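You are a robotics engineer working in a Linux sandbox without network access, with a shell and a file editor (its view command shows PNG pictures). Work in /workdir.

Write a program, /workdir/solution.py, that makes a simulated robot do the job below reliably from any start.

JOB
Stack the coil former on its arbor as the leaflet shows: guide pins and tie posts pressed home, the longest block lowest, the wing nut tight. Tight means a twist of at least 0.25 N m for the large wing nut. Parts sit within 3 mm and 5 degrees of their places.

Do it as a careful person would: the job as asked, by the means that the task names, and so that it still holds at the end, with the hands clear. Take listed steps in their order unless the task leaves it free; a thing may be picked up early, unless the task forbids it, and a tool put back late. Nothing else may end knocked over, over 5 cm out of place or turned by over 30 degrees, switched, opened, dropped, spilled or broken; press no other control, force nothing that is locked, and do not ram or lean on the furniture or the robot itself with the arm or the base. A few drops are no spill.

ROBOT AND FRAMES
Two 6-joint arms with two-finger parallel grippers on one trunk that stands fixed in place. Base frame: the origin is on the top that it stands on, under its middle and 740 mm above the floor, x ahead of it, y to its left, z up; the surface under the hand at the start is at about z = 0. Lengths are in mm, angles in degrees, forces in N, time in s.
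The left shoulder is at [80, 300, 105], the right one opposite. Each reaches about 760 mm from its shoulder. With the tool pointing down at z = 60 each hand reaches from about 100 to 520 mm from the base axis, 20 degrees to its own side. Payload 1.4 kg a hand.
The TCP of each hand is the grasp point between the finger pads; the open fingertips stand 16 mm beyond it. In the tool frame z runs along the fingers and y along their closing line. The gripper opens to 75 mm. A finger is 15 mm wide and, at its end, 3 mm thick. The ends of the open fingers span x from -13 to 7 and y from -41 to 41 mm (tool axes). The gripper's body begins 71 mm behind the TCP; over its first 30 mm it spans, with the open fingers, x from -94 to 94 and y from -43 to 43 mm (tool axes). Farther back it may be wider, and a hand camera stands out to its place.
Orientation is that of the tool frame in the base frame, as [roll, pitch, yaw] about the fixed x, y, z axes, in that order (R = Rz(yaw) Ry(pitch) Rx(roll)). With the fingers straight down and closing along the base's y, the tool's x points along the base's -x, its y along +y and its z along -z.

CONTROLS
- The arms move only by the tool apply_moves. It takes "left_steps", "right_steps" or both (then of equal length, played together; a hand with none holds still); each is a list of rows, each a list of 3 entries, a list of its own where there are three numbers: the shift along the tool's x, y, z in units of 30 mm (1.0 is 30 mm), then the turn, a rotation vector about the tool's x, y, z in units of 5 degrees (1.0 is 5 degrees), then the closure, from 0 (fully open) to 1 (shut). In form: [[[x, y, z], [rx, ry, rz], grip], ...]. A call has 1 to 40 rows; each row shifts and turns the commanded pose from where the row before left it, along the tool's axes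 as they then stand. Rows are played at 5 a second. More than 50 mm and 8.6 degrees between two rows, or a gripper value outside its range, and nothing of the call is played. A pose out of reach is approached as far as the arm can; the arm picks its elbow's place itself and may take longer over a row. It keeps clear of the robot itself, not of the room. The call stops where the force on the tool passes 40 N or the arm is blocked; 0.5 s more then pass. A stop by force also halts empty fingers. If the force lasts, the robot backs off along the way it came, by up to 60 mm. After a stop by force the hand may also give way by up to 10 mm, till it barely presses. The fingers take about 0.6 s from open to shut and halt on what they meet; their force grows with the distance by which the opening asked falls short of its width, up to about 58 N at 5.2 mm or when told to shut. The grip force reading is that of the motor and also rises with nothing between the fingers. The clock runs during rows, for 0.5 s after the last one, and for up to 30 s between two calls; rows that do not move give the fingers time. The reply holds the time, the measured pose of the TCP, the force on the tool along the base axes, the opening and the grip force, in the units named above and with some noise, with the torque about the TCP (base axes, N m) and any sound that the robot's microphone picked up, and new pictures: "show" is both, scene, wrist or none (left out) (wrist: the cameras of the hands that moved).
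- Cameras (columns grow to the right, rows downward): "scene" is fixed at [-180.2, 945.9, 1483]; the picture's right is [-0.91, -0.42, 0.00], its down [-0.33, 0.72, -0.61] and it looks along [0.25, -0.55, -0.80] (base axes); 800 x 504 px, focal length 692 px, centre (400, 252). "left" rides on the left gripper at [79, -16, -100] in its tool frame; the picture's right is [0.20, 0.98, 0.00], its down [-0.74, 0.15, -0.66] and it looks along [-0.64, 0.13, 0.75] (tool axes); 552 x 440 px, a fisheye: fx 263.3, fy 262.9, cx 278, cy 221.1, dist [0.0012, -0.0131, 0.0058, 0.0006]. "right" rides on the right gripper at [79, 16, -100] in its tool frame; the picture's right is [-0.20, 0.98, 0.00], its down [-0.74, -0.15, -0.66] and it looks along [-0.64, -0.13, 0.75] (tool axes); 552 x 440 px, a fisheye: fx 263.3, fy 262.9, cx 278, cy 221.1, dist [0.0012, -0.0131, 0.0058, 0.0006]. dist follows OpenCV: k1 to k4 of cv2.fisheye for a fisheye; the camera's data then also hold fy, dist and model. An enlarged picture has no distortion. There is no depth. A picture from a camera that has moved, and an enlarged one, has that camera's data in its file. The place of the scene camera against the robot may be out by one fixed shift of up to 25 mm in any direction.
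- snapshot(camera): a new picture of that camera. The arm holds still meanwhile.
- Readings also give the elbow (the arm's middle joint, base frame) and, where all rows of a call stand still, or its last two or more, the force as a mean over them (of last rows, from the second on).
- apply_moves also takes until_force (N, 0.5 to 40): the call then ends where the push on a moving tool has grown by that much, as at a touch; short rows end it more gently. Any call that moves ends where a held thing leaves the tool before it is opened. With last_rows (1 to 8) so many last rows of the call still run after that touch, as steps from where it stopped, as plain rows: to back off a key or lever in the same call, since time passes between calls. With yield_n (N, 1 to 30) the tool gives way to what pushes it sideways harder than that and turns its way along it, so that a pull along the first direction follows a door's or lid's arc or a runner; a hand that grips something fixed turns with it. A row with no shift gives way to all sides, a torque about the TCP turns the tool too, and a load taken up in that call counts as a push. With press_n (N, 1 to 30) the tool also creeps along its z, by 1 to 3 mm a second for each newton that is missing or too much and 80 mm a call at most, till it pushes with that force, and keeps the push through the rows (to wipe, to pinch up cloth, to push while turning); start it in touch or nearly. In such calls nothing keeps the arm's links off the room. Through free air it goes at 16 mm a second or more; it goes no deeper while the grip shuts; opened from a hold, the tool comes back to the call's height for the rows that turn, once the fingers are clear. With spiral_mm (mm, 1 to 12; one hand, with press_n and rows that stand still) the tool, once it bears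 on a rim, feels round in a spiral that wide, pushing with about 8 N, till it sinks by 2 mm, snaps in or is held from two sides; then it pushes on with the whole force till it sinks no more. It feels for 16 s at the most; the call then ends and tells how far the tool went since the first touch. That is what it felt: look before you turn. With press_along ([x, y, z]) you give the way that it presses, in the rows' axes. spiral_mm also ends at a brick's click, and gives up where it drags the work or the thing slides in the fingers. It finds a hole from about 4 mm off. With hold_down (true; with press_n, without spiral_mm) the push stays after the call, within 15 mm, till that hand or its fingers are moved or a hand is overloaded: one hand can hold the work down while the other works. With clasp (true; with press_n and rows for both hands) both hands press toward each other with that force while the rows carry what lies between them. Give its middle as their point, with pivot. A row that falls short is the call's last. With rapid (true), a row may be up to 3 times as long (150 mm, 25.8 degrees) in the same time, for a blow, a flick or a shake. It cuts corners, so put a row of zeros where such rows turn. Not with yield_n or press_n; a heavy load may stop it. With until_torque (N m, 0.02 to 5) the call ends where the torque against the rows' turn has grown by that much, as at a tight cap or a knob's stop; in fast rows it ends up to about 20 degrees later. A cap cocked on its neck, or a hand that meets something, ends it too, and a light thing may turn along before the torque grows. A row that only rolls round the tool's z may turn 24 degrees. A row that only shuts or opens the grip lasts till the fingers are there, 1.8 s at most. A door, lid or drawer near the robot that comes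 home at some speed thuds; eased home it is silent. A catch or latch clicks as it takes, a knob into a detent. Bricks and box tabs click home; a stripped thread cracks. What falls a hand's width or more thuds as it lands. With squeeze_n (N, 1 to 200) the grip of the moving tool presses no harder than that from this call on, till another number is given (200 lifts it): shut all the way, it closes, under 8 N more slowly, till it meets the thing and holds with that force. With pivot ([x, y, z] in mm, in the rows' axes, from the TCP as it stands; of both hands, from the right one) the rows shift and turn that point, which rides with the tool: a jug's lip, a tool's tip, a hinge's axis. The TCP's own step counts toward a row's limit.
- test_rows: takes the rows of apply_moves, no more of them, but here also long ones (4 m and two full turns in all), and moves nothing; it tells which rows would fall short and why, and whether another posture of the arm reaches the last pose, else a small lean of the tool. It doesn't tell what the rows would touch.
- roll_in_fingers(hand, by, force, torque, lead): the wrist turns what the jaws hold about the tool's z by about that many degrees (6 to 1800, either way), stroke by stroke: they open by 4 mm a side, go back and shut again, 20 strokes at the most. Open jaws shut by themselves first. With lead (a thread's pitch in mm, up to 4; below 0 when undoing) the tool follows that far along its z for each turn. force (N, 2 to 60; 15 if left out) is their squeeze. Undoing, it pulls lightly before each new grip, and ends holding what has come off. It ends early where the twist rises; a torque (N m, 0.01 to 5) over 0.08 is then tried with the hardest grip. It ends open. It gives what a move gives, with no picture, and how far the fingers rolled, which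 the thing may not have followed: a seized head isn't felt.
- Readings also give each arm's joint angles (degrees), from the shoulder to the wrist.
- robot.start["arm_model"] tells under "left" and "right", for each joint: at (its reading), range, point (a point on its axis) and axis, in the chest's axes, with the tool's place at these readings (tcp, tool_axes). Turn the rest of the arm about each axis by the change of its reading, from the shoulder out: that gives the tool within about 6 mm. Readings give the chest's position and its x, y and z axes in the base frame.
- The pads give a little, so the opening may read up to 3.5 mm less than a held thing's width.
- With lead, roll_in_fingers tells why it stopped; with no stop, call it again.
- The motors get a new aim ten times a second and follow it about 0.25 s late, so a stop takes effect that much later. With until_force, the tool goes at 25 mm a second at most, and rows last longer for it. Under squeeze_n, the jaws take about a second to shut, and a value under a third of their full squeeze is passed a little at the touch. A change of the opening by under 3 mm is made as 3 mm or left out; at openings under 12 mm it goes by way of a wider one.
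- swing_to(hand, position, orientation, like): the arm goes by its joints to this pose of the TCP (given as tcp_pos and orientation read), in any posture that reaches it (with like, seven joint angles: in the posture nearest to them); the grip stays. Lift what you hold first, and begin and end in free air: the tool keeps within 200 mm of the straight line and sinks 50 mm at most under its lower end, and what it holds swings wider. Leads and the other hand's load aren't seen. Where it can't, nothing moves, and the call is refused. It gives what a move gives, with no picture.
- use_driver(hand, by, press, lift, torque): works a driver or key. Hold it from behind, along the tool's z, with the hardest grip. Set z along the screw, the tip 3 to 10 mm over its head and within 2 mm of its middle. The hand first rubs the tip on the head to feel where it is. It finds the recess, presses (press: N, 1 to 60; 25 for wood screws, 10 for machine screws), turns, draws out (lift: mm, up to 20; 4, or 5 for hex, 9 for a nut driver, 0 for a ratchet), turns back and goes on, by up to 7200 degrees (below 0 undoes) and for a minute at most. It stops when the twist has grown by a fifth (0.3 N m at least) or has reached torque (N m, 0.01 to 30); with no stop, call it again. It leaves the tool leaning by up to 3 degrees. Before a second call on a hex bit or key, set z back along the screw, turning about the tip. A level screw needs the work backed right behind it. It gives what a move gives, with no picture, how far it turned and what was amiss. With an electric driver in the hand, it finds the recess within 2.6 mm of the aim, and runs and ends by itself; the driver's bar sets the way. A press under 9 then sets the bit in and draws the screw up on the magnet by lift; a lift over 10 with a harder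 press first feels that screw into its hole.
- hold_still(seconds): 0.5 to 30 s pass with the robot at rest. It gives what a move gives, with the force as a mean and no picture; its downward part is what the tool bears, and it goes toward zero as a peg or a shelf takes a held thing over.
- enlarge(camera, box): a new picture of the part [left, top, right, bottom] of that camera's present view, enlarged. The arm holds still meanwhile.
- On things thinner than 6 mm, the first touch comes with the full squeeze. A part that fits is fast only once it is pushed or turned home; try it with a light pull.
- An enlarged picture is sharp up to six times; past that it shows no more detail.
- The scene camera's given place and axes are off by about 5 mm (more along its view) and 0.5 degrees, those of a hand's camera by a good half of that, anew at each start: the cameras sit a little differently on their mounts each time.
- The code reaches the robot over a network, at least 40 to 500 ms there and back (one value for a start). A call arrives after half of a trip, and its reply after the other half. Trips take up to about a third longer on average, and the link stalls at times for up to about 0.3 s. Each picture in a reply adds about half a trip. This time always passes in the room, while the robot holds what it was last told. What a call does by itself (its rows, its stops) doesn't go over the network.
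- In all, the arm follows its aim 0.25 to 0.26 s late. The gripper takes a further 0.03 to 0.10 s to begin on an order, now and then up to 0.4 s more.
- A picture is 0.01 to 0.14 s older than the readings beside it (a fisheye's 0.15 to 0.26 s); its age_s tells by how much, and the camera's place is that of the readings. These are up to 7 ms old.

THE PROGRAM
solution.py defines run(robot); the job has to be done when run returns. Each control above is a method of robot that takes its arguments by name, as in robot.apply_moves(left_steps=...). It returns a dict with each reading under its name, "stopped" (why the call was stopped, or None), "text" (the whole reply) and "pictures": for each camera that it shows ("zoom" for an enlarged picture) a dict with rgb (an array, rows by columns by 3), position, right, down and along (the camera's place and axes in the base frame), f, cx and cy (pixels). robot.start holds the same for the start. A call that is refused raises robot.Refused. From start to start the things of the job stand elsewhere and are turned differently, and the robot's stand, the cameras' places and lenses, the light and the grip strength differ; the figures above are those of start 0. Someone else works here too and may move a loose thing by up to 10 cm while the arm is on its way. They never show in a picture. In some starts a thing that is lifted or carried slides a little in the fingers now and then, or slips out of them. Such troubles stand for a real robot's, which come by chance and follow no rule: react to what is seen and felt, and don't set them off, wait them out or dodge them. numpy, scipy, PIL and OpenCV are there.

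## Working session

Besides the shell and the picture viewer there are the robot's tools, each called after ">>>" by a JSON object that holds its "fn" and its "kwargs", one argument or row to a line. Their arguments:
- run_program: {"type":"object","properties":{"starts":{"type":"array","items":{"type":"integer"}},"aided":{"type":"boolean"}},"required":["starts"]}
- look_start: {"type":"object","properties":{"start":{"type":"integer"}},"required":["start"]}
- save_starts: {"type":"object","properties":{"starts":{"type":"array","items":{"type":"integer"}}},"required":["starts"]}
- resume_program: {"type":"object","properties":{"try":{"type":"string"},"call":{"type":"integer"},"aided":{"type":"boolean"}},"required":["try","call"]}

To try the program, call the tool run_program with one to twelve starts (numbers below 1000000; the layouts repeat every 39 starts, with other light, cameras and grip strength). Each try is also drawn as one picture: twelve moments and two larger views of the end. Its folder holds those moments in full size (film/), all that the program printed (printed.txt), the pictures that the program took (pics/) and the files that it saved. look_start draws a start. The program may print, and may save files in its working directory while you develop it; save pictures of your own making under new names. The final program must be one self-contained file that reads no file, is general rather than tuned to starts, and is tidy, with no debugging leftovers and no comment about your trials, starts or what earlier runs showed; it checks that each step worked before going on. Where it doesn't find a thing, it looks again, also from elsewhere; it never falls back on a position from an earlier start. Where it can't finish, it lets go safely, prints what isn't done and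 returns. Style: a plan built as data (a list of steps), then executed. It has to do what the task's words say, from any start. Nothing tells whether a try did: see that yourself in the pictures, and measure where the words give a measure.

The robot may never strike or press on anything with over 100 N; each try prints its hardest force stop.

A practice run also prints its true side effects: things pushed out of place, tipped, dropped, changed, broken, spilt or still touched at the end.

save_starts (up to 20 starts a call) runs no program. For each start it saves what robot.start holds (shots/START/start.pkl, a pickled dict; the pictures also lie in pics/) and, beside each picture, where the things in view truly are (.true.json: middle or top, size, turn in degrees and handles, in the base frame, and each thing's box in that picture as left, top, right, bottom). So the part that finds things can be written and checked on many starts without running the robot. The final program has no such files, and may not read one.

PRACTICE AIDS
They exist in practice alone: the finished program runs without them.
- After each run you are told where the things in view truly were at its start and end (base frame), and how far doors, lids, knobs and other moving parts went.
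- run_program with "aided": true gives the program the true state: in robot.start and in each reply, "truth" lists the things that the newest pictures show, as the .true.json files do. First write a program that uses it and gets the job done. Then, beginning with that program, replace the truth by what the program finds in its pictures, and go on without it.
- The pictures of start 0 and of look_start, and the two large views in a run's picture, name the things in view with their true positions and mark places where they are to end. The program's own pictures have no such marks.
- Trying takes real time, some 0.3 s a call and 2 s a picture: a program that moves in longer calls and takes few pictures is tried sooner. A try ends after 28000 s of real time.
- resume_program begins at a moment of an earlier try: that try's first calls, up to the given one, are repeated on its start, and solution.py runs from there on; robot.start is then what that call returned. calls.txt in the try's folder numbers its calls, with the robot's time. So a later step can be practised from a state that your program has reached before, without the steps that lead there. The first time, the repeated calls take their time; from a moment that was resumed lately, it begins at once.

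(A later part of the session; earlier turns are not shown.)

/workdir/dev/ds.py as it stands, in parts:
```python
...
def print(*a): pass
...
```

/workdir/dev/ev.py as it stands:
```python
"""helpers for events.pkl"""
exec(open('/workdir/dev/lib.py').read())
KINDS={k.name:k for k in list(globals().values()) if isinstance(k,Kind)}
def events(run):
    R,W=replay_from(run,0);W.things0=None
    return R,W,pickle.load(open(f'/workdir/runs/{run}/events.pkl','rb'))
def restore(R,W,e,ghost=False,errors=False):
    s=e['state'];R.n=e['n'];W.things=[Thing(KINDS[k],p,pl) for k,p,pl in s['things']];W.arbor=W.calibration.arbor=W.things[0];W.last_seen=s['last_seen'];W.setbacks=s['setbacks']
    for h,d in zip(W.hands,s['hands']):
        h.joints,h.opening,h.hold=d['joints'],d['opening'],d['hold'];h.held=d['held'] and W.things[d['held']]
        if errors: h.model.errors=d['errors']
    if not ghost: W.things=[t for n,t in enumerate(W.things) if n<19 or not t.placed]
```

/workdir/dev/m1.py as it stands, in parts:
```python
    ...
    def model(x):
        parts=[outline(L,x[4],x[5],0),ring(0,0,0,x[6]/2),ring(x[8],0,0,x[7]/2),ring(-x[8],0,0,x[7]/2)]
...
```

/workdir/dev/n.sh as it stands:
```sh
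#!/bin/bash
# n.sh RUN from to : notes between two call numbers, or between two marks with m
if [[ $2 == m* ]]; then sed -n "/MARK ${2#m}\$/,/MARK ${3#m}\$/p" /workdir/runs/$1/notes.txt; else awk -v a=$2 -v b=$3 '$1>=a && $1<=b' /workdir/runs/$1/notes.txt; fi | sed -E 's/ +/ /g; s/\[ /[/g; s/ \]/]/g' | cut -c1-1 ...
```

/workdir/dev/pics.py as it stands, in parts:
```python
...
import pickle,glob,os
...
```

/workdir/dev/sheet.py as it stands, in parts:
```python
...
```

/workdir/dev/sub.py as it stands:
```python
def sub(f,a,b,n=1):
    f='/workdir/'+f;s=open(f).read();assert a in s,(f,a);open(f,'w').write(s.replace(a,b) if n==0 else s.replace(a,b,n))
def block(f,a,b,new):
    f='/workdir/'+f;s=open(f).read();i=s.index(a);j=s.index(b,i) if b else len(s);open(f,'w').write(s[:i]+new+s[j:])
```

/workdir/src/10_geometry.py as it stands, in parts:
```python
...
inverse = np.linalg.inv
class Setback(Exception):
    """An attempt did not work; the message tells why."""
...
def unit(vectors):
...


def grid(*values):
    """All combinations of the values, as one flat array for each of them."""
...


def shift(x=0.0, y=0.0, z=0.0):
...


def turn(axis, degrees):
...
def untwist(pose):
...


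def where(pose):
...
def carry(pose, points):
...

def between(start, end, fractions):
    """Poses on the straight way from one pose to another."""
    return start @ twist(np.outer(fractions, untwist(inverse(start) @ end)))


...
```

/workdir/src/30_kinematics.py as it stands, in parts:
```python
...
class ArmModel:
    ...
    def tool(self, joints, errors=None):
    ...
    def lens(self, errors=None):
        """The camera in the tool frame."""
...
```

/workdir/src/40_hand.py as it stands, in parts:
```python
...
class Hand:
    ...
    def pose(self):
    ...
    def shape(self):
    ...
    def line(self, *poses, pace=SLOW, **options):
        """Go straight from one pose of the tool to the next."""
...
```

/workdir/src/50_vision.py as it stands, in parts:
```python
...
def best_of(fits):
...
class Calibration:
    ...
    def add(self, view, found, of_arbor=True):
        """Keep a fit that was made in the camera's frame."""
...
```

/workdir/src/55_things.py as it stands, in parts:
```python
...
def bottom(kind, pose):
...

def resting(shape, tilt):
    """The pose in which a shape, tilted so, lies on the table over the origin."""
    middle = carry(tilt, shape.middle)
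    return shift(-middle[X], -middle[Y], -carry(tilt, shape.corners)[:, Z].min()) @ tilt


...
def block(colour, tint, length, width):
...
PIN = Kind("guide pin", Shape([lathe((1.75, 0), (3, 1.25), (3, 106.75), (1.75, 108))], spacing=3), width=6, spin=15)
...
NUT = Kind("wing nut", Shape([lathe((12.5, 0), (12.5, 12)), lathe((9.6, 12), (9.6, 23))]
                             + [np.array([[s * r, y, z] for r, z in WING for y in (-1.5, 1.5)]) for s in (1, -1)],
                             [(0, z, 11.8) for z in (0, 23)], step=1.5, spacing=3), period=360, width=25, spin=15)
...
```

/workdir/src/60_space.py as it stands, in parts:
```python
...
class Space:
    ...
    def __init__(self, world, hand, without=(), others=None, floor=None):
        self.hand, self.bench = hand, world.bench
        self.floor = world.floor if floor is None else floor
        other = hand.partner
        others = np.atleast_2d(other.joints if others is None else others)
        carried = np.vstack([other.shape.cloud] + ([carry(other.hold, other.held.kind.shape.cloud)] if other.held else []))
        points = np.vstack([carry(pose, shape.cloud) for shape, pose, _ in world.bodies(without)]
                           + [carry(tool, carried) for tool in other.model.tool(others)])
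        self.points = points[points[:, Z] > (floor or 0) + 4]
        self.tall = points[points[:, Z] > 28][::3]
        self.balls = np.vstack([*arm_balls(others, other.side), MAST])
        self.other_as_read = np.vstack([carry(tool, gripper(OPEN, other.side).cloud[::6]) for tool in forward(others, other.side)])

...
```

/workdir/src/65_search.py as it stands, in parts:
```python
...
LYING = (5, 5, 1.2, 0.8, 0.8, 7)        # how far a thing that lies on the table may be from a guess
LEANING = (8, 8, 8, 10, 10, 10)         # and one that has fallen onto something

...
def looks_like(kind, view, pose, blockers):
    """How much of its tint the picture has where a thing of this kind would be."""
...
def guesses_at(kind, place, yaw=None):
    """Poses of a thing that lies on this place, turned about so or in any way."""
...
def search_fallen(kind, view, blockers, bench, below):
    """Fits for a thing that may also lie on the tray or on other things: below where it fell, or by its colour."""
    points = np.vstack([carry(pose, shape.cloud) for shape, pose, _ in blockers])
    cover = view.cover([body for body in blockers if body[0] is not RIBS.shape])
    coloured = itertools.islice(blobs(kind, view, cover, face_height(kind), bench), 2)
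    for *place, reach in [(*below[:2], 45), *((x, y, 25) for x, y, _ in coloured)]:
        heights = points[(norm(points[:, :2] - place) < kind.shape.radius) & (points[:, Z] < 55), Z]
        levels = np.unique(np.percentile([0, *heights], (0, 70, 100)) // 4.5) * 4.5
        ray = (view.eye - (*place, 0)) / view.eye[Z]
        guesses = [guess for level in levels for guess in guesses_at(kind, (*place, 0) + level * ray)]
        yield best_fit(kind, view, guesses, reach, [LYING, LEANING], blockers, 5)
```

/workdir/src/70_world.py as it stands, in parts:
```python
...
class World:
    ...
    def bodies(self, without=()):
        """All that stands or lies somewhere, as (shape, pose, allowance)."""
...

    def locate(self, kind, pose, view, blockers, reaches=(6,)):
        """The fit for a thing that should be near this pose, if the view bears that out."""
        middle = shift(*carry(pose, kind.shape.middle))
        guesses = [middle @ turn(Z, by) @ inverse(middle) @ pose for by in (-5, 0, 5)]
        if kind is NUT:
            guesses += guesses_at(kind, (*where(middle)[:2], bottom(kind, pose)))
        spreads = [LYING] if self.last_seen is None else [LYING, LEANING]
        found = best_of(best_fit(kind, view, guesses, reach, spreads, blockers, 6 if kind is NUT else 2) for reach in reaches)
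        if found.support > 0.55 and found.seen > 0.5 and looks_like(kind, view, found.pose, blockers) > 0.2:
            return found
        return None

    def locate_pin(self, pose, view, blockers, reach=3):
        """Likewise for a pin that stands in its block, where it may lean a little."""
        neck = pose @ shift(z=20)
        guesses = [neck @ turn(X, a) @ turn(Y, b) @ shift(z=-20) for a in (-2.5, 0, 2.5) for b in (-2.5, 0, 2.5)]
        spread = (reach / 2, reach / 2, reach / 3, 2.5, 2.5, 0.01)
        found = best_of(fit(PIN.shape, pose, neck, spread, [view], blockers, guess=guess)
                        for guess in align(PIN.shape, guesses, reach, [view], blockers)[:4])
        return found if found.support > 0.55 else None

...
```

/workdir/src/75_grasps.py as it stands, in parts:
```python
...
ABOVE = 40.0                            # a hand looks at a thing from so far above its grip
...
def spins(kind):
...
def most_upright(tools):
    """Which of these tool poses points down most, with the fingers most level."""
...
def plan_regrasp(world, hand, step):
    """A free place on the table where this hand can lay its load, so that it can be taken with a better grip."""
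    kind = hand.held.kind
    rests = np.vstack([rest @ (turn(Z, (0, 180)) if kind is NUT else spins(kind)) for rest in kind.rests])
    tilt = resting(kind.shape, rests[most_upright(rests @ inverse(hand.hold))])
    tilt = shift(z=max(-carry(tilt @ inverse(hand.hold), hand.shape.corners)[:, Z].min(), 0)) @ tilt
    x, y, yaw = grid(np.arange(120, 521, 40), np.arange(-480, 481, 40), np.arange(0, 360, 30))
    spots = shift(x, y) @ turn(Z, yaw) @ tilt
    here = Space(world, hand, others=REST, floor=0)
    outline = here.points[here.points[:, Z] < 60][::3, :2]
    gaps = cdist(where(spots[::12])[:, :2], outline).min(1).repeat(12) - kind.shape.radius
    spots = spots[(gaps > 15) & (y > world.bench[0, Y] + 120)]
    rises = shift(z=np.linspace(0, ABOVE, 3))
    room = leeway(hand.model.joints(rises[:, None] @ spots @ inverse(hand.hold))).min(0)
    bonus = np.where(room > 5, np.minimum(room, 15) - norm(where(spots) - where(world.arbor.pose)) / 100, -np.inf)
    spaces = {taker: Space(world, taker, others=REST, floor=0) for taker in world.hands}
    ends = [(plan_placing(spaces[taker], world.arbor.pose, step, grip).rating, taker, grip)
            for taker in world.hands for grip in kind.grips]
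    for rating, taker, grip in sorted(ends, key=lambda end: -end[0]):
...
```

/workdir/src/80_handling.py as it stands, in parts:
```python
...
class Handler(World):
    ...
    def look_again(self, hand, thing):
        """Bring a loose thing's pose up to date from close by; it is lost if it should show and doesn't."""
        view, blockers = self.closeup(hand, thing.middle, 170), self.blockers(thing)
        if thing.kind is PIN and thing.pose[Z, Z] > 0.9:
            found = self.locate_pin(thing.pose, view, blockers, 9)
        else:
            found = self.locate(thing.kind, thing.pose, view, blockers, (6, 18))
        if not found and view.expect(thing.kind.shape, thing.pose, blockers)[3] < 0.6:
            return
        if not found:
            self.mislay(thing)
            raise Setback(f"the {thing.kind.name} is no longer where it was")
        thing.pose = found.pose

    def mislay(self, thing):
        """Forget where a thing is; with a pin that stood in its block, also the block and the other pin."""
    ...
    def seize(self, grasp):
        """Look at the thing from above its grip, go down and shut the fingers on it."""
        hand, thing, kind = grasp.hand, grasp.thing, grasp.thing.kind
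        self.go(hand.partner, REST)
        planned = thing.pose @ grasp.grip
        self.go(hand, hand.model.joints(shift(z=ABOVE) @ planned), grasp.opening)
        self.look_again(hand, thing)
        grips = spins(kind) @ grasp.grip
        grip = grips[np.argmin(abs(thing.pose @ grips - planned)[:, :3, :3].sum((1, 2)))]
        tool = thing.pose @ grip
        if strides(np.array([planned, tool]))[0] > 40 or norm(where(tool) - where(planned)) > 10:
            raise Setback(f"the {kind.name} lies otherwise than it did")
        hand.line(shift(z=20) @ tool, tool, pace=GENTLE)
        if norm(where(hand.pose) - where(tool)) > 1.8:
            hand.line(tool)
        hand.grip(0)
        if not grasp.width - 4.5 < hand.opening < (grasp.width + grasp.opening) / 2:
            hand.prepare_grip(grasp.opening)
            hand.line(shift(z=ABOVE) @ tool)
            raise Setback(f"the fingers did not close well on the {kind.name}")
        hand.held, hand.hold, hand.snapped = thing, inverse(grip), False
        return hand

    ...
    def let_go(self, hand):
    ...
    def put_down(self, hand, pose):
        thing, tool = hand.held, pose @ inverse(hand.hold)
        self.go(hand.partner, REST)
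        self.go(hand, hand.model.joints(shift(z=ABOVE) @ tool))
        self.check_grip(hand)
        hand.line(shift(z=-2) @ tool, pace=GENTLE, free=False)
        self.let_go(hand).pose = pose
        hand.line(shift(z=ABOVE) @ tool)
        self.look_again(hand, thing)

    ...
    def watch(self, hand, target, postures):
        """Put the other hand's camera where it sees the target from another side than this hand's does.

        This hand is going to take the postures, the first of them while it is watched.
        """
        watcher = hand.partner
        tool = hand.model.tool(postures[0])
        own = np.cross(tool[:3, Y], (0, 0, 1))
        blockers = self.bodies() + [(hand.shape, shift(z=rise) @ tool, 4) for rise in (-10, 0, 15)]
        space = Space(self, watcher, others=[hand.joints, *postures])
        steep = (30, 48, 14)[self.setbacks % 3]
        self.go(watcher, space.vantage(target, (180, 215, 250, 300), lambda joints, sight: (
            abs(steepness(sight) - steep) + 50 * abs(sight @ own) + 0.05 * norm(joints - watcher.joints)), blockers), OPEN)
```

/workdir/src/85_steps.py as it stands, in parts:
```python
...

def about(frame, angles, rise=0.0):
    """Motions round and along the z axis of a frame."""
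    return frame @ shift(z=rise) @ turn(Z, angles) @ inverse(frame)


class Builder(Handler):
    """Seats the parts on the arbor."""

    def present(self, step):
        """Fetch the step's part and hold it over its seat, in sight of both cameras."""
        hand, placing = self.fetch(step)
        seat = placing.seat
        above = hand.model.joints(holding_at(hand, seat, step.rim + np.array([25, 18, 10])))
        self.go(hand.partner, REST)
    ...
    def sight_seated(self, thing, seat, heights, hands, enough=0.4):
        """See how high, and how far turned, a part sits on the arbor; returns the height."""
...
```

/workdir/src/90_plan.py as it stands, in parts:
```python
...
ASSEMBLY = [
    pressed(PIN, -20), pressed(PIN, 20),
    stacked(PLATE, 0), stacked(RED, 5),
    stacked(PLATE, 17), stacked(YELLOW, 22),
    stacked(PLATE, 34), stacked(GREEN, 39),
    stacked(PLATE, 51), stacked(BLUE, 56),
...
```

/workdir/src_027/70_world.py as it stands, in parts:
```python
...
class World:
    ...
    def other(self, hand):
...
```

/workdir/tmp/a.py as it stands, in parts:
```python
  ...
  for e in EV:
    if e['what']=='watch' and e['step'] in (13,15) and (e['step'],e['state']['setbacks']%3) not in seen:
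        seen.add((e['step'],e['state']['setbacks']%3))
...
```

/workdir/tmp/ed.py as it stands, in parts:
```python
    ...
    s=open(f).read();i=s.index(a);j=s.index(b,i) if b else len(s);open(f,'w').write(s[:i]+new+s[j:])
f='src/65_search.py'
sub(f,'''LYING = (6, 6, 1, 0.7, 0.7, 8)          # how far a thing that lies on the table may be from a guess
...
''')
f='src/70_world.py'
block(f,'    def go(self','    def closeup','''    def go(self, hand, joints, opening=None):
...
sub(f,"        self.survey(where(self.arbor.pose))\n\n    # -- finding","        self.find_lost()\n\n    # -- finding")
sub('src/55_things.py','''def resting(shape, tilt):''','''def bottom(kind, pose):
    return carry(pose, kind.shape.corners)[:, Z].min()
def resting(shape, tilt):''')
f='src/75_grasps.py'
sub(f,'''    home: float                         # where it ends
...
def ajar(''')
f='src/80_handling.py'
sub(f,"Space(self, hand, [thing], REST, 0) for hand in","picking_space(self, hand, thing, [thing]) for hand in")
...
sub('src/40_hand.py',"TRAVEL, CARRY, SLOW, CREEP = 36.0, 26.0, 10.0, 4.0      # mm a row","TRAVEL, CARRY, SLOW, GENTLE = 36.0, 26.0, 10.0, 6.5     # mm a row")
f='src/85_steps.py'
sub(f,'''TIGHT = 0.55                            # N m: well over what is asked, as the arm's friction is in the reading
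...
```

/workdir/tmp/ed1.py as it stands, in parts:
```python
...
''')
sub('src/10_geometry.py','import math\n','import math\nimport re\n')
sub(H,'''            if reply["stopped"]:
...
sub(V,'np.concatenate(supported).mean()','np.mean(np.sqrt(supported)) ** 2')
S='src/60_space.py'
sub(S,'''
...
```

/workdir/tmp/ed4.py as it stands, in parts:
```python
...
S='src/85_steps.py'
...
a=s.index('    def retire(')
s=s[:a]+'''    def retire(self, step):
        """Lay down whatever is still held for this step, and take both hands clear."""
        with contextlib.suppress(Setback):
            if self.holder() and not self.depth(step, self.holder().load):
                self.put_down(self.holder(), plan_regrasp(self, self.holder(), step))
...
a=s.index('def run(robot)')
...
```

```bash
cd /workdir && export OMP_NUM_THREADS=1 && cat > tmp/e.py <<'E'
exec(open('dev/sub.py').read())
sub('src/80_handling.py','own = np.cross(tool[:3, Y], (0, 0, 1))','own = unit(target - where(tool @ hand.model.lens()))')
sub('src/80_handling.py','@ tool, 4) for rise in (-10, 0, 15)]','@ tool, 3) for rise in (-3, 15)]')
E
python3 tmp/e.py; sed -i 's/in (13,15)/in (0,3,13,15)/' tmp/a.py; python3 tmp/a.py 208 213 219 224 230 233; cat > tmp/b.py <<'E'
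exec(open('/workdir/dev/ev.py').read())
for run in sys.argv[1:]:
  R,W,EV=events('027_start'+run);seen=set();out=[]
  for e in EV:
    if e['what']=='watch' and (e['step'] not in seen or e['state']['setbacks']%3==2):
        seen.add(e['step']);restore(R,W,e,True,True);h=W.hands[e['hand']];t0=time.process_time()
        try: plan_regrasp(W,h,ASSEMBLY[e['step']]);r='ok'
        except Setback as s: r='FAIL'
        out.append(f"{e['step']}@{e['n']}:{r}({time.process_time()-t0:.0f})")
  print(run,*out)
E
python3 tmp/b.py 208 210 213 218 219 222 224 225 226 227 230 233
```

```text
208 0 88 own 0.56 33 172 other 0.73 31 300 angle 87 t 0.5
208 3 159 own 0.82 15 141 other 0.71 28 300 angle 107 t 0.1
208 13 226 own 0.7 1 141 other 0.42 46 300 angle 104 t 0.4
208 15 292 own 0.84 64 140 other 0.88 28 300 angle 88 t 0.1
213 0 66 own 0.56 33 167 other 0.75 31 300 angle 88 t 0.1
213 3 394 own 0.84 16 136 other 0.72 28 300 angle 108 t 0.1
213 13 445 own 0.58 14 144 other 0.58 31 300 angle 87 t 0.1
213 15 506 own 0.89 67 133 other 0.9 28 300 angle 84 t 0.1
213 15 514 own 0.88 81 140 other 0.71 26 300 angle 68 t 0.7
213 15 517 own 0.88 82 141 other 0.46 11 300 angle 81 t 0.7
219 0 66 own 0.55 35 167 other 0.7 28 300 angle 90 t 0.1
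219 3 161 own 0.85 21 138 other 0.72 48 300 angle 104 t 0.2
219 13 233 own 0.57 10 139 other 0.54 48 300 angle 89 t 0.2
219 15 291 own 0.85 64 136 other 0.9 28 300 angle 88 t 0.1
224 0 72 own 0.57 35 167 other 0.6 29 250 angle 95 t 0.3
224 3 139 own 0.87 23 136 other 0.71 29 300 angle 102 t 0.1
224 13 201 own 0.66 4 137 other 0.53 49 300 angle 89 t 0.2
224 15 267 own 0.15 -37 144 other 0.9 29 300 angle 135 t 0.1
224 15 277 own 0.18 -37 146 other 0.92 42 250 angle 134 t 0.1
230 0 71 own 0.56 33 172 other 0.79 28 300 angle 87 t 0.1
230 3 140 own 0.82 17 141 other 0.72 28 300 angle 106 t 0.1
230 13 195 own 0.48 71 168 other 0.29 41 300 angle 66 t 0.1
230 13 212 own 0.49 72 167 other 0.66 14 250 angle 90 t 0.1
230 15 284 own 0.85 66 139 other 0.72 9 300 angle 83 t 0.4
230 15 287 own 0.85 66 140 other 0.71 9 300 angle 84 t 0.5
230 15 288 own 0.84 66 139 other 0.71 9 300 angle 83 t 0.3
233 0 69 own 0.56 33 174 other 0.71 31 300 angle 88 t 0.1
233 3 154 own 0.79 15 158 other 0.79 37 250 angle 96 t 0.1
233 13 363 own 0.58 11 148 other 0.58 31 300 angle 89 t 0.1
233 15 419 own 0.11 -37 147 other 0.88 28 215 angle 129 t 0.1
233 15 430 own 0.13 -37 147 other 0.95 49 215 angle 140 t 0.1
208 0@88:FAIL(9) 1@113:ok(2) 2@134:ok(2) 3@159:ok(2) 4@180:ok(2) 13@226:ok(2) 14@273:ok(2) 15@292:ok(1)
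210 0@69:FAIL(10) 1@157:ok(1) 2@182:ok(2) 3@211:ok(2) 4@233:ok(2) 13@266:ok(1) 14@297:ok(2) 14@371:ok(2) 15@439:FAIL(5)
213 0@66:FAIL(10) 1@84:ok(1) 2@127:ok(1) 2@199:ok(1) 2@285:ok(1) 3@394:ok(1) 4@416:ok(1) 13@445:FAIL(11) 14@488:ok(2) 15@506:ok(2) 15@517:FAIL(5) 15@524:FAIL(5) 15@534:ok(1)
218 0@109:FAIL(9) 1@127:ok(1) 2@165:ok(2) 2@237:FAIL(4) 2@309:FAIL(3) 2@381:FAIL(3)
219 0@66:FAIL(11) 1@92:FAIL(9) 2@114:ok(1) 3@161:ok(1) 4@185:ok(1) 13@233:ok(1) 14@272:ok(1) 15@291:ok(2)
222 0@74:FAIL(9) 1@95:FAIL(16) 2@113:ok(1) 3@156:ok(1) 4@177:ok(1) 13@200:ok(1) 13@275:ok(1) 13@417:ok(1) 13@527:ok(1)
224 0@72:FAIL(15) 1@93:ok(1) 2@113:ok(2) 3@139:ok(2) 4@159:ok(2) 13@201:ok(2) 14@239:ok(2) 15@267:ok(2)
225 0@68:ok(1) 1@86:ok(1) 2@112:ok(2) 3@137:ok(2) 4@158:ok(2) 13@210:ok(2) 14@260:ok(2) 15@279:ok(1)
226 0@89:FAIL(13) 1@110:ok(2) 2@131:ok(1) 3@155:ok(1) 4@182:ok(1) 13@210:ok(2) 14@233:ok(2) 14@274:ok(2) 15@381:FAIL(4) 15@417:FAIL(5) 15@488:FAIL(5)
227 0@74:FAIL(7) 1@99:FAIL(6) 2@124:ok(2) 3@153:ok(2) 4@178:ok(2) 13@210:ok(2) 14@229:ok(2) 15@248:ok(1)
230 0@71:FAIL(9) 1@90:ok(1) 2@115:ok(1) 3@140:ok(2) 4@162:ok(1) 13@195:ok(2) 13@212:ok(2) 14@255:ok(2) 15@284:ok(3) 15@288:ok(3)
233 0@69:FAIL(8) 1@97:FAIL(19) 2@126:ok(1) 3@154:ok(1) 4@180:ok(1) 4@255:ok(1) 13@363:ok(1) 14@392:ok(1) 15@419:ok(1)
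```

```bash
cd /workdir && export OMP_NUM_THREADS=1 && cat > tmp/b.py <<'E'
exec(open('/workdir/dev/ev.py').read())
for run,ns in {'208':[88],'210':[439],'213':[445,517],'218':[237,309],'226':[381,417],'222':[74,95]}.items():
  R,W,EV=events('027_start'+run);seen=set();out=[]
  for e in EV:
    if e['what']=='watch' and e['n'] in ns:
        restore(R,W,e,True,True);hand=W.hands[e['hand']];kind=hand.held.kind
        rests = np.vstack([rest @ (turn(Z, (0, 180)) if kind is NUT else spins(kind)) for rest in kind.rests])
        tilt = resting(kind.shape, rests[most_upright(rests @ inverse(hand.hold))]);T=tilt@inverse(hand.hold)
        c=carry(T,hand.shape.corners)[:,Z];print(run,e['n'],kind.name,T[Z,:4],c.min().round(),hand.shape.corners[c.argmin()])
E
python3 tmp/b.py
```

```text
208 88 guide pin [ 0.65  0.   -0.76 15.65] -3.0 [-93.  -20.5 -56. ]
210 439 wing nut [ 0.66 -0.03 -0.75  6.85] -14.0 [-93.  29. -56.]
213 445 tie post [ 0.65 -0.   -0.76 17.73] -1.0 [-93.  24. -56.]
213 517 wing nut [ 0.63  0.   -0.78 16.68] 2.0 [-93. -29. -56.]
218 237 plate [-0.76 -0.01 -0.65 19.09] -4.0 [104.  -1. -86.]
218 309 plate [-0.84 -0.02 -0.55 17.93] -22.0 [104.  -1. -86.]
226 381 wing nut [ 0.74  0.05 -0.67  9.19] -24.0 [-93.  -29.5 -56. ]
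226 417 wing nut [ 0.71  0.11 -0.7   8.79] -21.0 [-93. -29. -56.]
222 74 guide pin [ 0.63  0.   -0.77 14.73] -1.0 [-93.  -20.5 -56. ]
222 95 guide pin [ 0.67 -0.   -0.74 14.81] -7.0 [-93.   20.5 -56. ]
```

```bash
cd /workdir && export OMP_NUM_THREADS=1 && cat > tmp/e.py <<'E'
exec(open('dev/sub.py').read())
sub('src/75_grasps.py','''    tilt = shift(z=max(-carry(tilt @ inverse(hand.hold), hand.shape.corners)[:, Z].min(), 0)) @ tilt
''','''    corners = hand.shape.corners
    tilt = shift(z=max(0, *(6 * (corners[:, Z] < 0) - carry(tilt @ inverse(hand.hold), corners)[:, Z]))) @ tilt
''')
E
python3 tmp/e.py; dev/n.sh 027_start213 228 250 | grep -v dip | cut -c1-100; dev/n.sh 027_start213 345 385 | grep -v dip| cut -c1-100; grep -B2 "no longer" runs/027_*/notes.txt | grep again | cut -c6-60; python3 dev/pics.py 027_start213 4 400 237 239 241 243
```

```text
230 526s load 0.52 [0. 0. 0.1 -0.2 0.3 -0.4] w 55.2 at [4.1 -5.2 127.3 0.3 -0.1 -0.5] F 0.6
231 530s Setback: the plate does not go on.
237 546s again 0.38 False
237 546s Setback: the plate is no longer where it was.
241 554s choose plate left 26 lean 35 [-5. 0. 16.] at [302. 175. 17.]
243 560s again 0.88 [-4. 2. -1.1 0.2 0.2 -0.2]
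248 568s load 0.85 [-3.4 0.2 2.6 -0.5 0.1 -0.3] w 55.0
248 568s placing 9 low 21
350 798s load 0.57 [-0.3 -0. -0.4 0.2 0.2 0.1] w 55.0 at [2.4 -0.9 126.8 0.2 -0.2 -0.6] F 1.2
355 808s load 0.58 [-0.1 0.1 -0.1 0. 0.4 -0.1] w 55.0 at [1.9 -0.4 127.6 0.3 -0.2 -0.2] F 0.8
356 813s rub 3
362 827s load 0.6 [0. 0.1 0. -0. 0.1 0.1] w 55.0 at [1.4 -0.5 125. 0.4 -0.3 -0.3] F 0.2
363 831s Setback: the plate does not go on.
365 832s load 0.81 [-1.1 -0.7 0.5 0.8 0. 1.6] w 55.0
365 832s placing 10 low 18
370 840s load 0.75 [0.4 -0.2 -0.3 -0.3 0.1 -0.6] w 55.0 at [2. -1.8 146.5 -0.2 -0.2 -0.1] F -2.35
027_start208/notes.txt-200 450s   again 0.1 False
027_start208/notes.txt-239 577s   again 0.73 [-0.9 -5.2
027_start208/notes.txt-247 601s   again 0.37 False
027_start210/notes.txt-103 246s   again 0.5 False
027_start210/notes.txt-142 323s   again 0.36 False
027_start213/notes.txt-237 546s   again 0.38 False
027_start219/notes.txt-201 569s   again 0.78 [-0.9  1.2
027_start219/notes.txt-209 595s   again 0.42 False
027_start219/notes.txt-246 758s   again 0.53 False
027_start224/notes.txt-179 395s   again 0.0 False
027_start225/notes.txt-180 444s   again 0.54 False
027_start225/notes.txt-197 500s   again 0.17 False
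027_start225/notes.txt-239 609s   again 0.51 False
027_start230/notes.txt-183 388s   again 0.0 False
```

View /workdir/tmp/s.png

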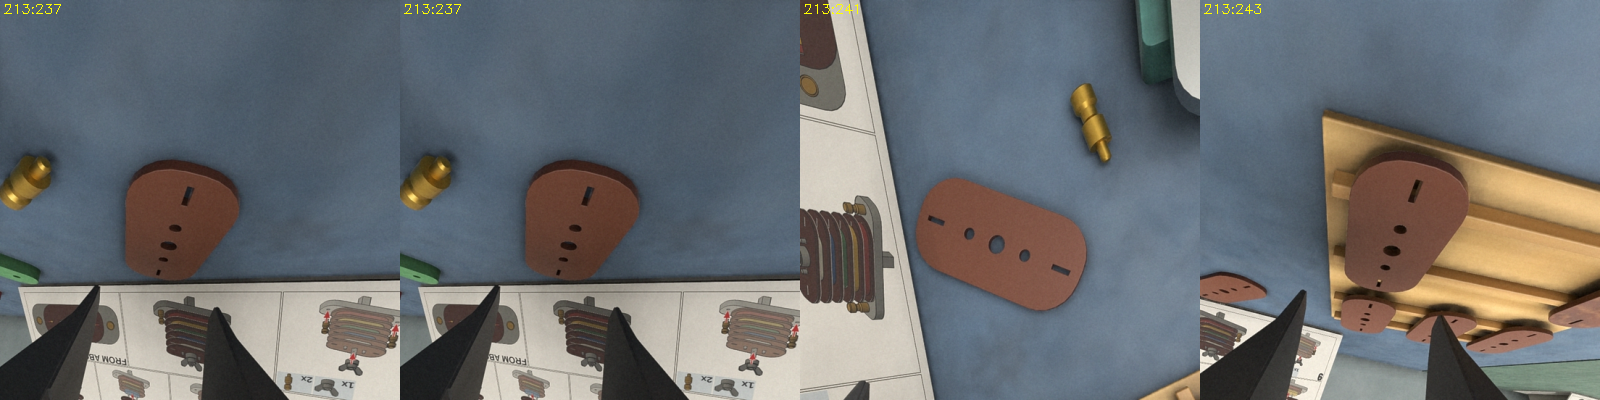

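```bash
cd /workdir && export OMP_NUM_THREADS=1 && grep -E "put down|choose|again|thud" runs/027_start213/notes.txt | sed -n 12,24p | cut -c1-100; python3 dev/pics.py 027_start219 4 400 209 246 027_start225 180 239 027_start208 247 027_start210 103 142 027_start213 325
```

```text
323 740s   again 0.92 [ 5.  -4.   1.4 -0.1 -0.  -1.1]
323 740s put down at [520.  80.   2.]
323 740s choose plate left 28 lean 40 [-6.  0. 15.] at [403. 305.  15.]
325 745s   again 0.91 [-2.6  4.7  0.   1.2 -0.2 -0.3]
386 866s choose red block right 12 lean 40 [ 6. -0. 19.] at [ 574. -262.    5.]
389 878s   again 1.0 [-0.8  1.6 -0.1  0.2  0.4 -0.3]
407 913s choose plate left 18 lean 40 [-6.  0. 15.] at [433. 223.  15.]
410 924s   again 0.92 [-1.7  4.2 -0.9  0.3 -0.3 -0. ]
434 970s choose tie post right -3 lean 55 [-10.   0.  36.] at [451.  27.   4.]
437 985s   again 0.75 [ 0.1 -1.1  2.9 -0.4 -0.4  0. ]
466 1054s   again 0.74 [ 0.2 -3.4  3.5  0.2 -0.7 -0.1]
475 1083s   again 0.72 [ 1.6  3.7  0.9 -0.4 -0.3  0. ]
475 1083s put down at [150.  63.   6.]
```

View /workdir/tmp/s.png

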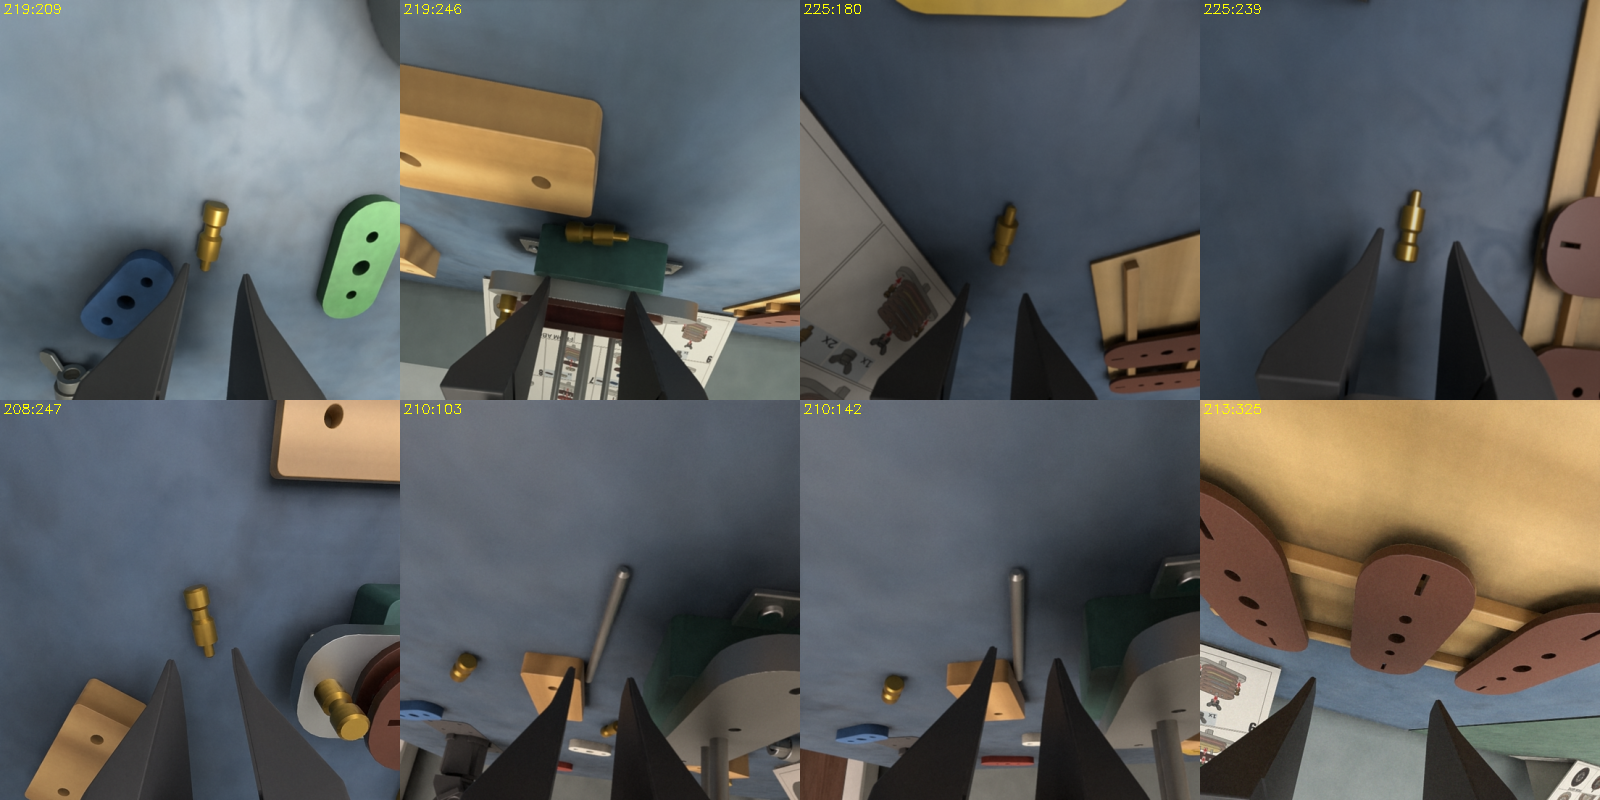

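```bash
cd /workdir && export OMP_NUM_THREADS=1 && cat > tmp/e.py <<'E'
exec(open('dev/sub.py').read())
sub('src/80_handling.py','self.let_go(hand).pose = pose\n','self.let_go(hand).pose = shift(z=-bottom(thing.kind, pose)) @ pose\n')
sub('src/75_grasps.py','''    outline = here.points[here.points[:, Z] < 60][::3, :2]
    gaps = cdist(where(spots[::12])[:, :2], outline)''','''    points = surface(world.bodies())
    gaps = cdist(where(spots[::12])[:, :2], points[points[:, Z] < 60][::3, :2])''')
sub('src/60_space.py','''        points = np.vstack([carry(pose, shape.cloud) for shape, pose, _ in world.bodies(without)]
                           + [carry(tool, carried) for tool in other.model.tool(others)])''','''        points = np.vstack([surface(world.bodies(without))] + [carry(tool, carried) for tool in other.model.tool(others)])''')
sub('src/65_search.py','np.vstack([carry(pose, shape.cloud) for shape, pose, _ in blockers])','surface(blockers)')
sub('src/55_things.py','def resting(','''def surface(bodies):
    return np.vstack([carry(pose, shape.cloud) for shape, pose, _ in bodies])


def resting(''')
block('src/70_world.py','    def locate(self','    def locate_pin','''    def locate(self, kind, pose, view, blockers):
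        """The fit for a thing that should be at this pose, or failing that near it, if the view bears that out."""
        middle, fits = shift(*carry(pose, kind.shape.middle)), []
        spreads = [NEAR] if self.last_seen is None else [NEAR, LEANING]
        for reach, turns, rises in ((6, (-5, 0, 5), 0), (20, range(-24, 25, 6), (-6, 0, 6))):
            guesses = list(about(middle, *grid(turns, rises)) @ pose)
            if kind is NUT:
                guesses += guesses_at(kind, (*where(middle)[:2], bottom(kind, pose)))
            fits.append(best_fit(kind, view, guesses, reach, spreads, blockers, 6 if kind is NUT else 3))
            if fits[0].support > 0.7:
                break
        found = best_of(fits)
        if found.support > 0.55 and found.seen > 0.5 and looks_like(kind, view, found.pose, blockers) > 0.2:
            return found
        return None

''')
sub('src/80_handling.py','view, blockers, (6, 18))','view, blockers)')
s=open('src/85_steps.py').read();i=s.index('def about(');j=s.index('class Builder');a=s[i:j]
open('src/85_steps.py','w').write(s[:i]+s[j:]);sub('src/10_geometry.py','def between(',a+'def between(')
sub('src/65_search.py','LEANING =','NEAR = LYING\nLEANING =')
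E
python3 tmp/e.py; cat > tmp/b.py <<'E'
exec(open('/workdir/dev/ev.py').read())
NEAR=eval(sys.argv[1])
_l=best_fit;S=[];ALL=[];t0=time.process_time()
def best_fit(*a): F=_l(*a);S.append(F.support);return F
for run in '208 210 213 218 219 222 224 225 226 227 230 233'.split():
  R,W,EV=events('027_start'+run)
  for e in EV:
    if e['what']=='look_again':
        restore(R,W,e,True,True);h=W.hands[e['hand']];t=W.things[e['thing']];S.clear();p=t.pose
        if t.kind is PIN and p[2,2]>.9: continue
        try: W.look_again(h,t)
        except Setback: pass
        if max(S)<.62 or 'after' not in e: print(run,e['n'],t.kind.name,np.round(S,2),t.pose is not None and ((t.middle-carry(p,t.kind.shape.middle)).round(1),untwist(t.pose@inverse(p))[3:].round()))
        if t.pose is not None: ALL.append((t.kind.name,max(S),len(S)))
for k in sorted({a[0] for a in ALL}): print(k,np.percentile([a[1] for a in ALL if a[0]==k],[0,10,50]),np.mean([a[2] for a in ALL if a[0]==k]).round(1),end='; ')
print(time.process_time()-t0)
E
python3 tmp/b.py LYING > tmp/o1 & python3 tmp/b.py "(5,5,3,1.5,1.5,7)" > tmp/o2; wait; cat tmp/o1 tmp/o2
```

```text
208 199 tie post [0.   0.19] False
208 246 tie post [0.32 0.75] (array([-2.1, -0.6, -1.9]), array([ 0.,  1., 15.]))
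210 102 guide pin [0.5  0.51] False
210 141 guide pin [0.36 0.56] (array([  2.5, -22. ,  -4.7]), array([-0.,  0., 11.]))
210 149 guide pin [0.58 0.58] (array([-1.3, -1. , -0. ]), array([-0.,  0., -0.]))
213 236 plate [0.48 0.98] (array([-2.2, -6.6, -5.9]), array([ 0., -0., -2.]))
219 208 tie post [0.32 0.8 ] (array([-0.6,  1.7,  1.5]), array([ -0.,   0., -15.]))
219 245 tie post [0.52 0.53] False
219 255 tie post [0.59 0.57] (array([ 0.8, -0.6,  1.1]), array([ 0.,  0., -1.]))
224 178 tie post [0. 0.] False
225 179 tie post [0.54 0.64] (array([-1.9,  5.5, -6.1]), array([ 1., -1., -1.]))
225 196 tie post [0.08 0.29] False
225 238 tie post [0.51 0.64] (array([-2.2, -2. , -2.6]), array([ 1., -0., -0.]))
230 182 tie post [0. 0.] False
233 109 tie post [0.57 0.57] (array([ 6.7, -2.2, -0.2]), array([-0.,  0., -1.]))
233 340 tie post [0.55 0.58] (array([-4.8,  0.1, -3.5]), array([ 0.,  0., -0.]))
233 350 tie post [0.58 0.58] (array([ 4. , -0.5,  0.4]), array([-0., -0.,  0.]))
233 383 tie post [0.56 0.55] (array([ 1. , -2. , -1.5]), array([0., 0., 0.]))
green block [0.97 0.97 0.97] 1.0; guide pin [0.56 0.57 0.58] 2.0; plate [0.79 0.84 0.91] 1.0; red block [0.98 0.98 0.99] 1.1; tie post [0.56 0.64 0.74] 1.3; wing nut [0.64 0.69 0.78] 1.2; 83.613730415
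208 199 tie post [0.   0.18] False
208 246 tie post [0.32 0.77] (array([-2. , -0.6, -2.5]), array([ 0.,  1., 15.]))
210 102 guide pin [0.5  0.48] False
210 136 guide pin [0.33 0.61] (array([4.3, 3.7, 2.2]), array([ 1., -1., 11.]))
210 141 guide pin [0.25 0.58] (array([  4.1, -10.1,   4.6]), array([ 3., -1., 12.]))
210 149 guide pin [0.58 0.57] (array([-1.3, -2. , -0.7]), array([-1.,  0., -0.]))
213 236 plate [0.5  0.98] (array([-2.2, -6.6, -5.9]), array([ 0., -0., -2.]))
219 208 tie post [0.35 0.76] (array([-1.1,  1.3,  2.7]), array([ -0.,   1., -14.]))
219 245 tie post [0.53 0.52] False
219 255 tie post [0.59 0.58] (array([ 0.7, -0.6,  1.1]), array([ 0.,  0., -1.]))
224 178 tie post [0. 0.] False
225 179 tie post [0.64 0.65] (array([-1.7,  5.9, -6.7]), array([ 1., -1., -1.]))
225 196 tie post [0.11 0.31] False
225 238 tie post [0.49 0.61] (array([-2.3, -2. , -3.2]), array([ 1., -0., -0.]))
230 182 tie post [0.   0.01] False
233 109 tie post [0.58 0.57] (array([ 6.5, -2.4,  0.1]), array([ 0.,  0., -1.]))
233 340 tie post [0.54 0.58] (array([-4.8, -0.2, -3. ]), array([ 0.,  1., -0.]))
233 350 tie post [0.57 0.57] (array([ 4.1, -0.5,  0.5]), array([-1., -0.,  1.]))
233 383 tie post [0.57 0.55] (array([ 1.2, -1.9, -1.9]), array([ 0., -0.,  0.]))
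green block [0.97 0.97 0.97] 1.0; guide pin [0.58 0.58 0.58] 2.0; plate [0.77 0.84 0.91] 1.0; red block [0.98 0.98 0.99] 1.1; tie post [0.57 0.63 0.75] 1.3; wing nut [0.66 0.69 0.78] 1.2; 83.34528008000001
```

```bash
cd /workdir && export OMP_NUM_THREADS=1 && cat > tmp/e.py <<'E'
exec(open('dev/sub.py').read())
sub('src/65_search.py','NEAR = LYING\n','')
sub('src/70_world.py','[NEAR] if self.last_seen is None else [NEAR, LEANING]','[LYING] if self.last_seen is None else [LYING, LEANING]')
sub('src/70_world.py','def locate(self, kind, pose, view, blockers):','def locate(self, kind, pose, view, blockers, enough=0.55):')
sub('src/70_world.py','if found.support > 0.55 and found.seen > 0.5','if found.support > enough and found.seen > 0.5')
sub('src/80_handling.py','thing.pose, view, blockers)\n','thing.pose, view, blockers, 0.48)\n')
sub('src/80_handling.py','''            hand.line(shift(z=ABOVE) @ tool)
            raise Setback(f"the fingers did''','''            hand.line(shift(z=ABOVE) @ tool)
            self.mislay(thing)
            raise Setback(f"the fingers did''')
E
python3 tmp/e.py; cat > tmp/b.py <<'E'
exec(open('/workdir/dev/ev.py').read())
_j=join;S=[]
def join(*a): F=_j(*a);S.append(F);return F
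for run in sys.argv[1:]:
  R,W,EV=events('027_start'+run);out=[];t0=time.process_time()
  for e in EV:
    if e['what']=='watch' or e['what']=='sight_seated' and e['step']==16 and last!=16:
        for h in W.hands: h.model.offset=np.zeros(3)
    last=e['step']
    if e['what']=='sight_seated':
        th=e['state']['things'][e['thing']]
        restore(R,W,e,False,True);t=W.things[e['thing']];S.clear()
        try: W.sight_seated(t,e['at'],e['heights'],[W.hands[i] for i in e['hands']])
        except Setback: pass
        u=untwist(inverse(e['at'])@S[0].pose);o=untwist(inverse(e['at'])@e['after']['things'][e['thing']][1]) if 'after' in e else np.full(6,np.nan)
        out.append(f"{e['step']}:{S[0].support:.2f} {u[2]:.1f}/{o[2]:.1f}"+(f" y{(u[5]-o[5]+90)%180-90:.0f}" if e['step']>14 else ''))
  print(run,' | '.join(out[:11]),'t',round((time.process_time()-t0)/max(len(out),1),1))
E
python3 tmp/b.py 208 210 213 219 222 224 > tmp/o1 & python3 tmp/b.py 225 226 227 230 233 > tmp/o2; wait; cat tmp/o1 tmp/o2
```

```text
208 2:0.97 -0.4/-0.1 | 3:0.98 5.2/5.2 | 4:0.95 16.8/17.0 | 15:0.72 98.0/98.4 y0 | 15:0.77 96.5/98.2 y-0 | 15:0.75 95.4/96.7 y1 | 15:0.69 94.2/95.4 y-0 | 15:0.75 92.0/94.5 y1 | 15:0.74 90.8/93.8 y15 | 15:0.74 90.0/93.4 y1 | 15:0.77 89.2/92.7 y-0 t 1.2
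210 2:0.94 -0.4/-0.2 | 3:0.98 5.2/5.1 | 4:0.94 16.8/17.1 | 15:0.75 98.3/98.2 y1 | 15:0.67 97.0/99.7 y-0 | 15:0.78 95.8/100.2 y3 | 15:0.54 98.5/100.2 y-1 | 15:0.57 95.7/99.2 y-1 | 15:0.72 95.4/nan ynan t 1.2
213 2:0.94 -0.3/-0.2 | 3:0.99 5.2/5.1 | 4:0.95 16.9/17.0 t 1.1
219 2:0.97 -0.4/-0.3 | 3:0.96 5.3/5.0 | 4:0.97 16.9/17.1 | 15:0.74 98.1/nan ynan | 15:0.64 98.6/99.3 y-1 | 15:0.77 99.0/98.7 y-0 | 15:0.71 98.9/96.9 y0 | 15:0.62 98.1/97.6 y1 | 15:0.66 97.8/95.2 y-1 | 15:0.69 95.4/93.6 y0 | 15:0.46 95.0/95.1 y14 t 1.4
222 2:0.96 -0.3/-0.2 | 3:0.97 5.2/5.0 | 4:0.94 16.9/17.0 t 0.9
224 2:0.93 -0.4/-0.3 | 3:0.98 5.1/4.9 | 4:0.96 16.9/17.1 | 15:0.77 97.7/101.9 y-0 | 15:0.74 99.1/99.5 y0 | 15:0.73 97.2/97.0 y0 | 15:0.76 96.4/96.2 y0 | 15:0.73 95.4/95.6 y0 | 15:0.74 94.1/94.0 y-0 | 15:0.76 93.4/93.4 y0 | 15:0.64 92.3/92.3 y0 t 1.2
225 2:0.96 -0.5/-0.3 | 3:0.81 5.2/5.1 | 4:0.95 16.9/17.2 | 15:0.66 97.9/102.1 y0 | 15:0.73 99.2/98.9 y0 | 15:0.60 100.7/97.7 y0 | 15:0.75 99.7/96.5 y-1 | 15:0.57 97.3/95.1 y0 | 15:0.43 96.1/94.7 y0 | 15:0.50 96.9/93.4 y-3 | 15:0.41 92.7/92.4 y0 t 1.1
226 2:0.92 -0.3/-0.4 | 3:0.99 5.2/5.0 | 4:0.97 16.9/16.5 t 1.2
227 2:0.96 -0.3/-0.2 | 3:0.97 5.2/4.9 | 4:0.92 16.7/17.2 | 15:0.72 98.4/99.4 y-5 | 15:0.73 99.3/99.0 y2 | 15:0.73 99.0/99.2 y27 | 15:0.73 98.2/nan ynan t 1.2
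230 2:0.97 -0.3/-0.2 | 3:0.97 5.1/4.9 | 4:0.93 16.8/17.0 | 15:0.67 97.1/nan ynan | 15:0.72 98.4/97.6 y-0 | 15:0.67 99.6/99.1 y-0 | 15:0.70 98.6/97.1 y0 | 15:0.69 96.9/96.1 y1 | 15:0.69 96.2/94.7 y12 | 15:0.66 95.4/95.5 y0 | 15:0.71 94.8/94.8 y0 t 1.3
233 2:0.92 -0.5/-0.3 | 3:0.96 5.2/5.2 | 4:0.95 16.8/17.1 | 15:0.65 99.4/98.6 y3 | 15:0.67 98.8/98.9 y-1 | 15:0.68 97.7/97.5 y0 | 15:0.65 97.0/96.8 y0 | 15:0.66 96.4/95.6 y-2 | 15:0.70 94.5/94.1 y2 | 15:0.62 94.9/93.1 y-2 | 15:0.69 92.6/91.9 y1 t 1.2
```

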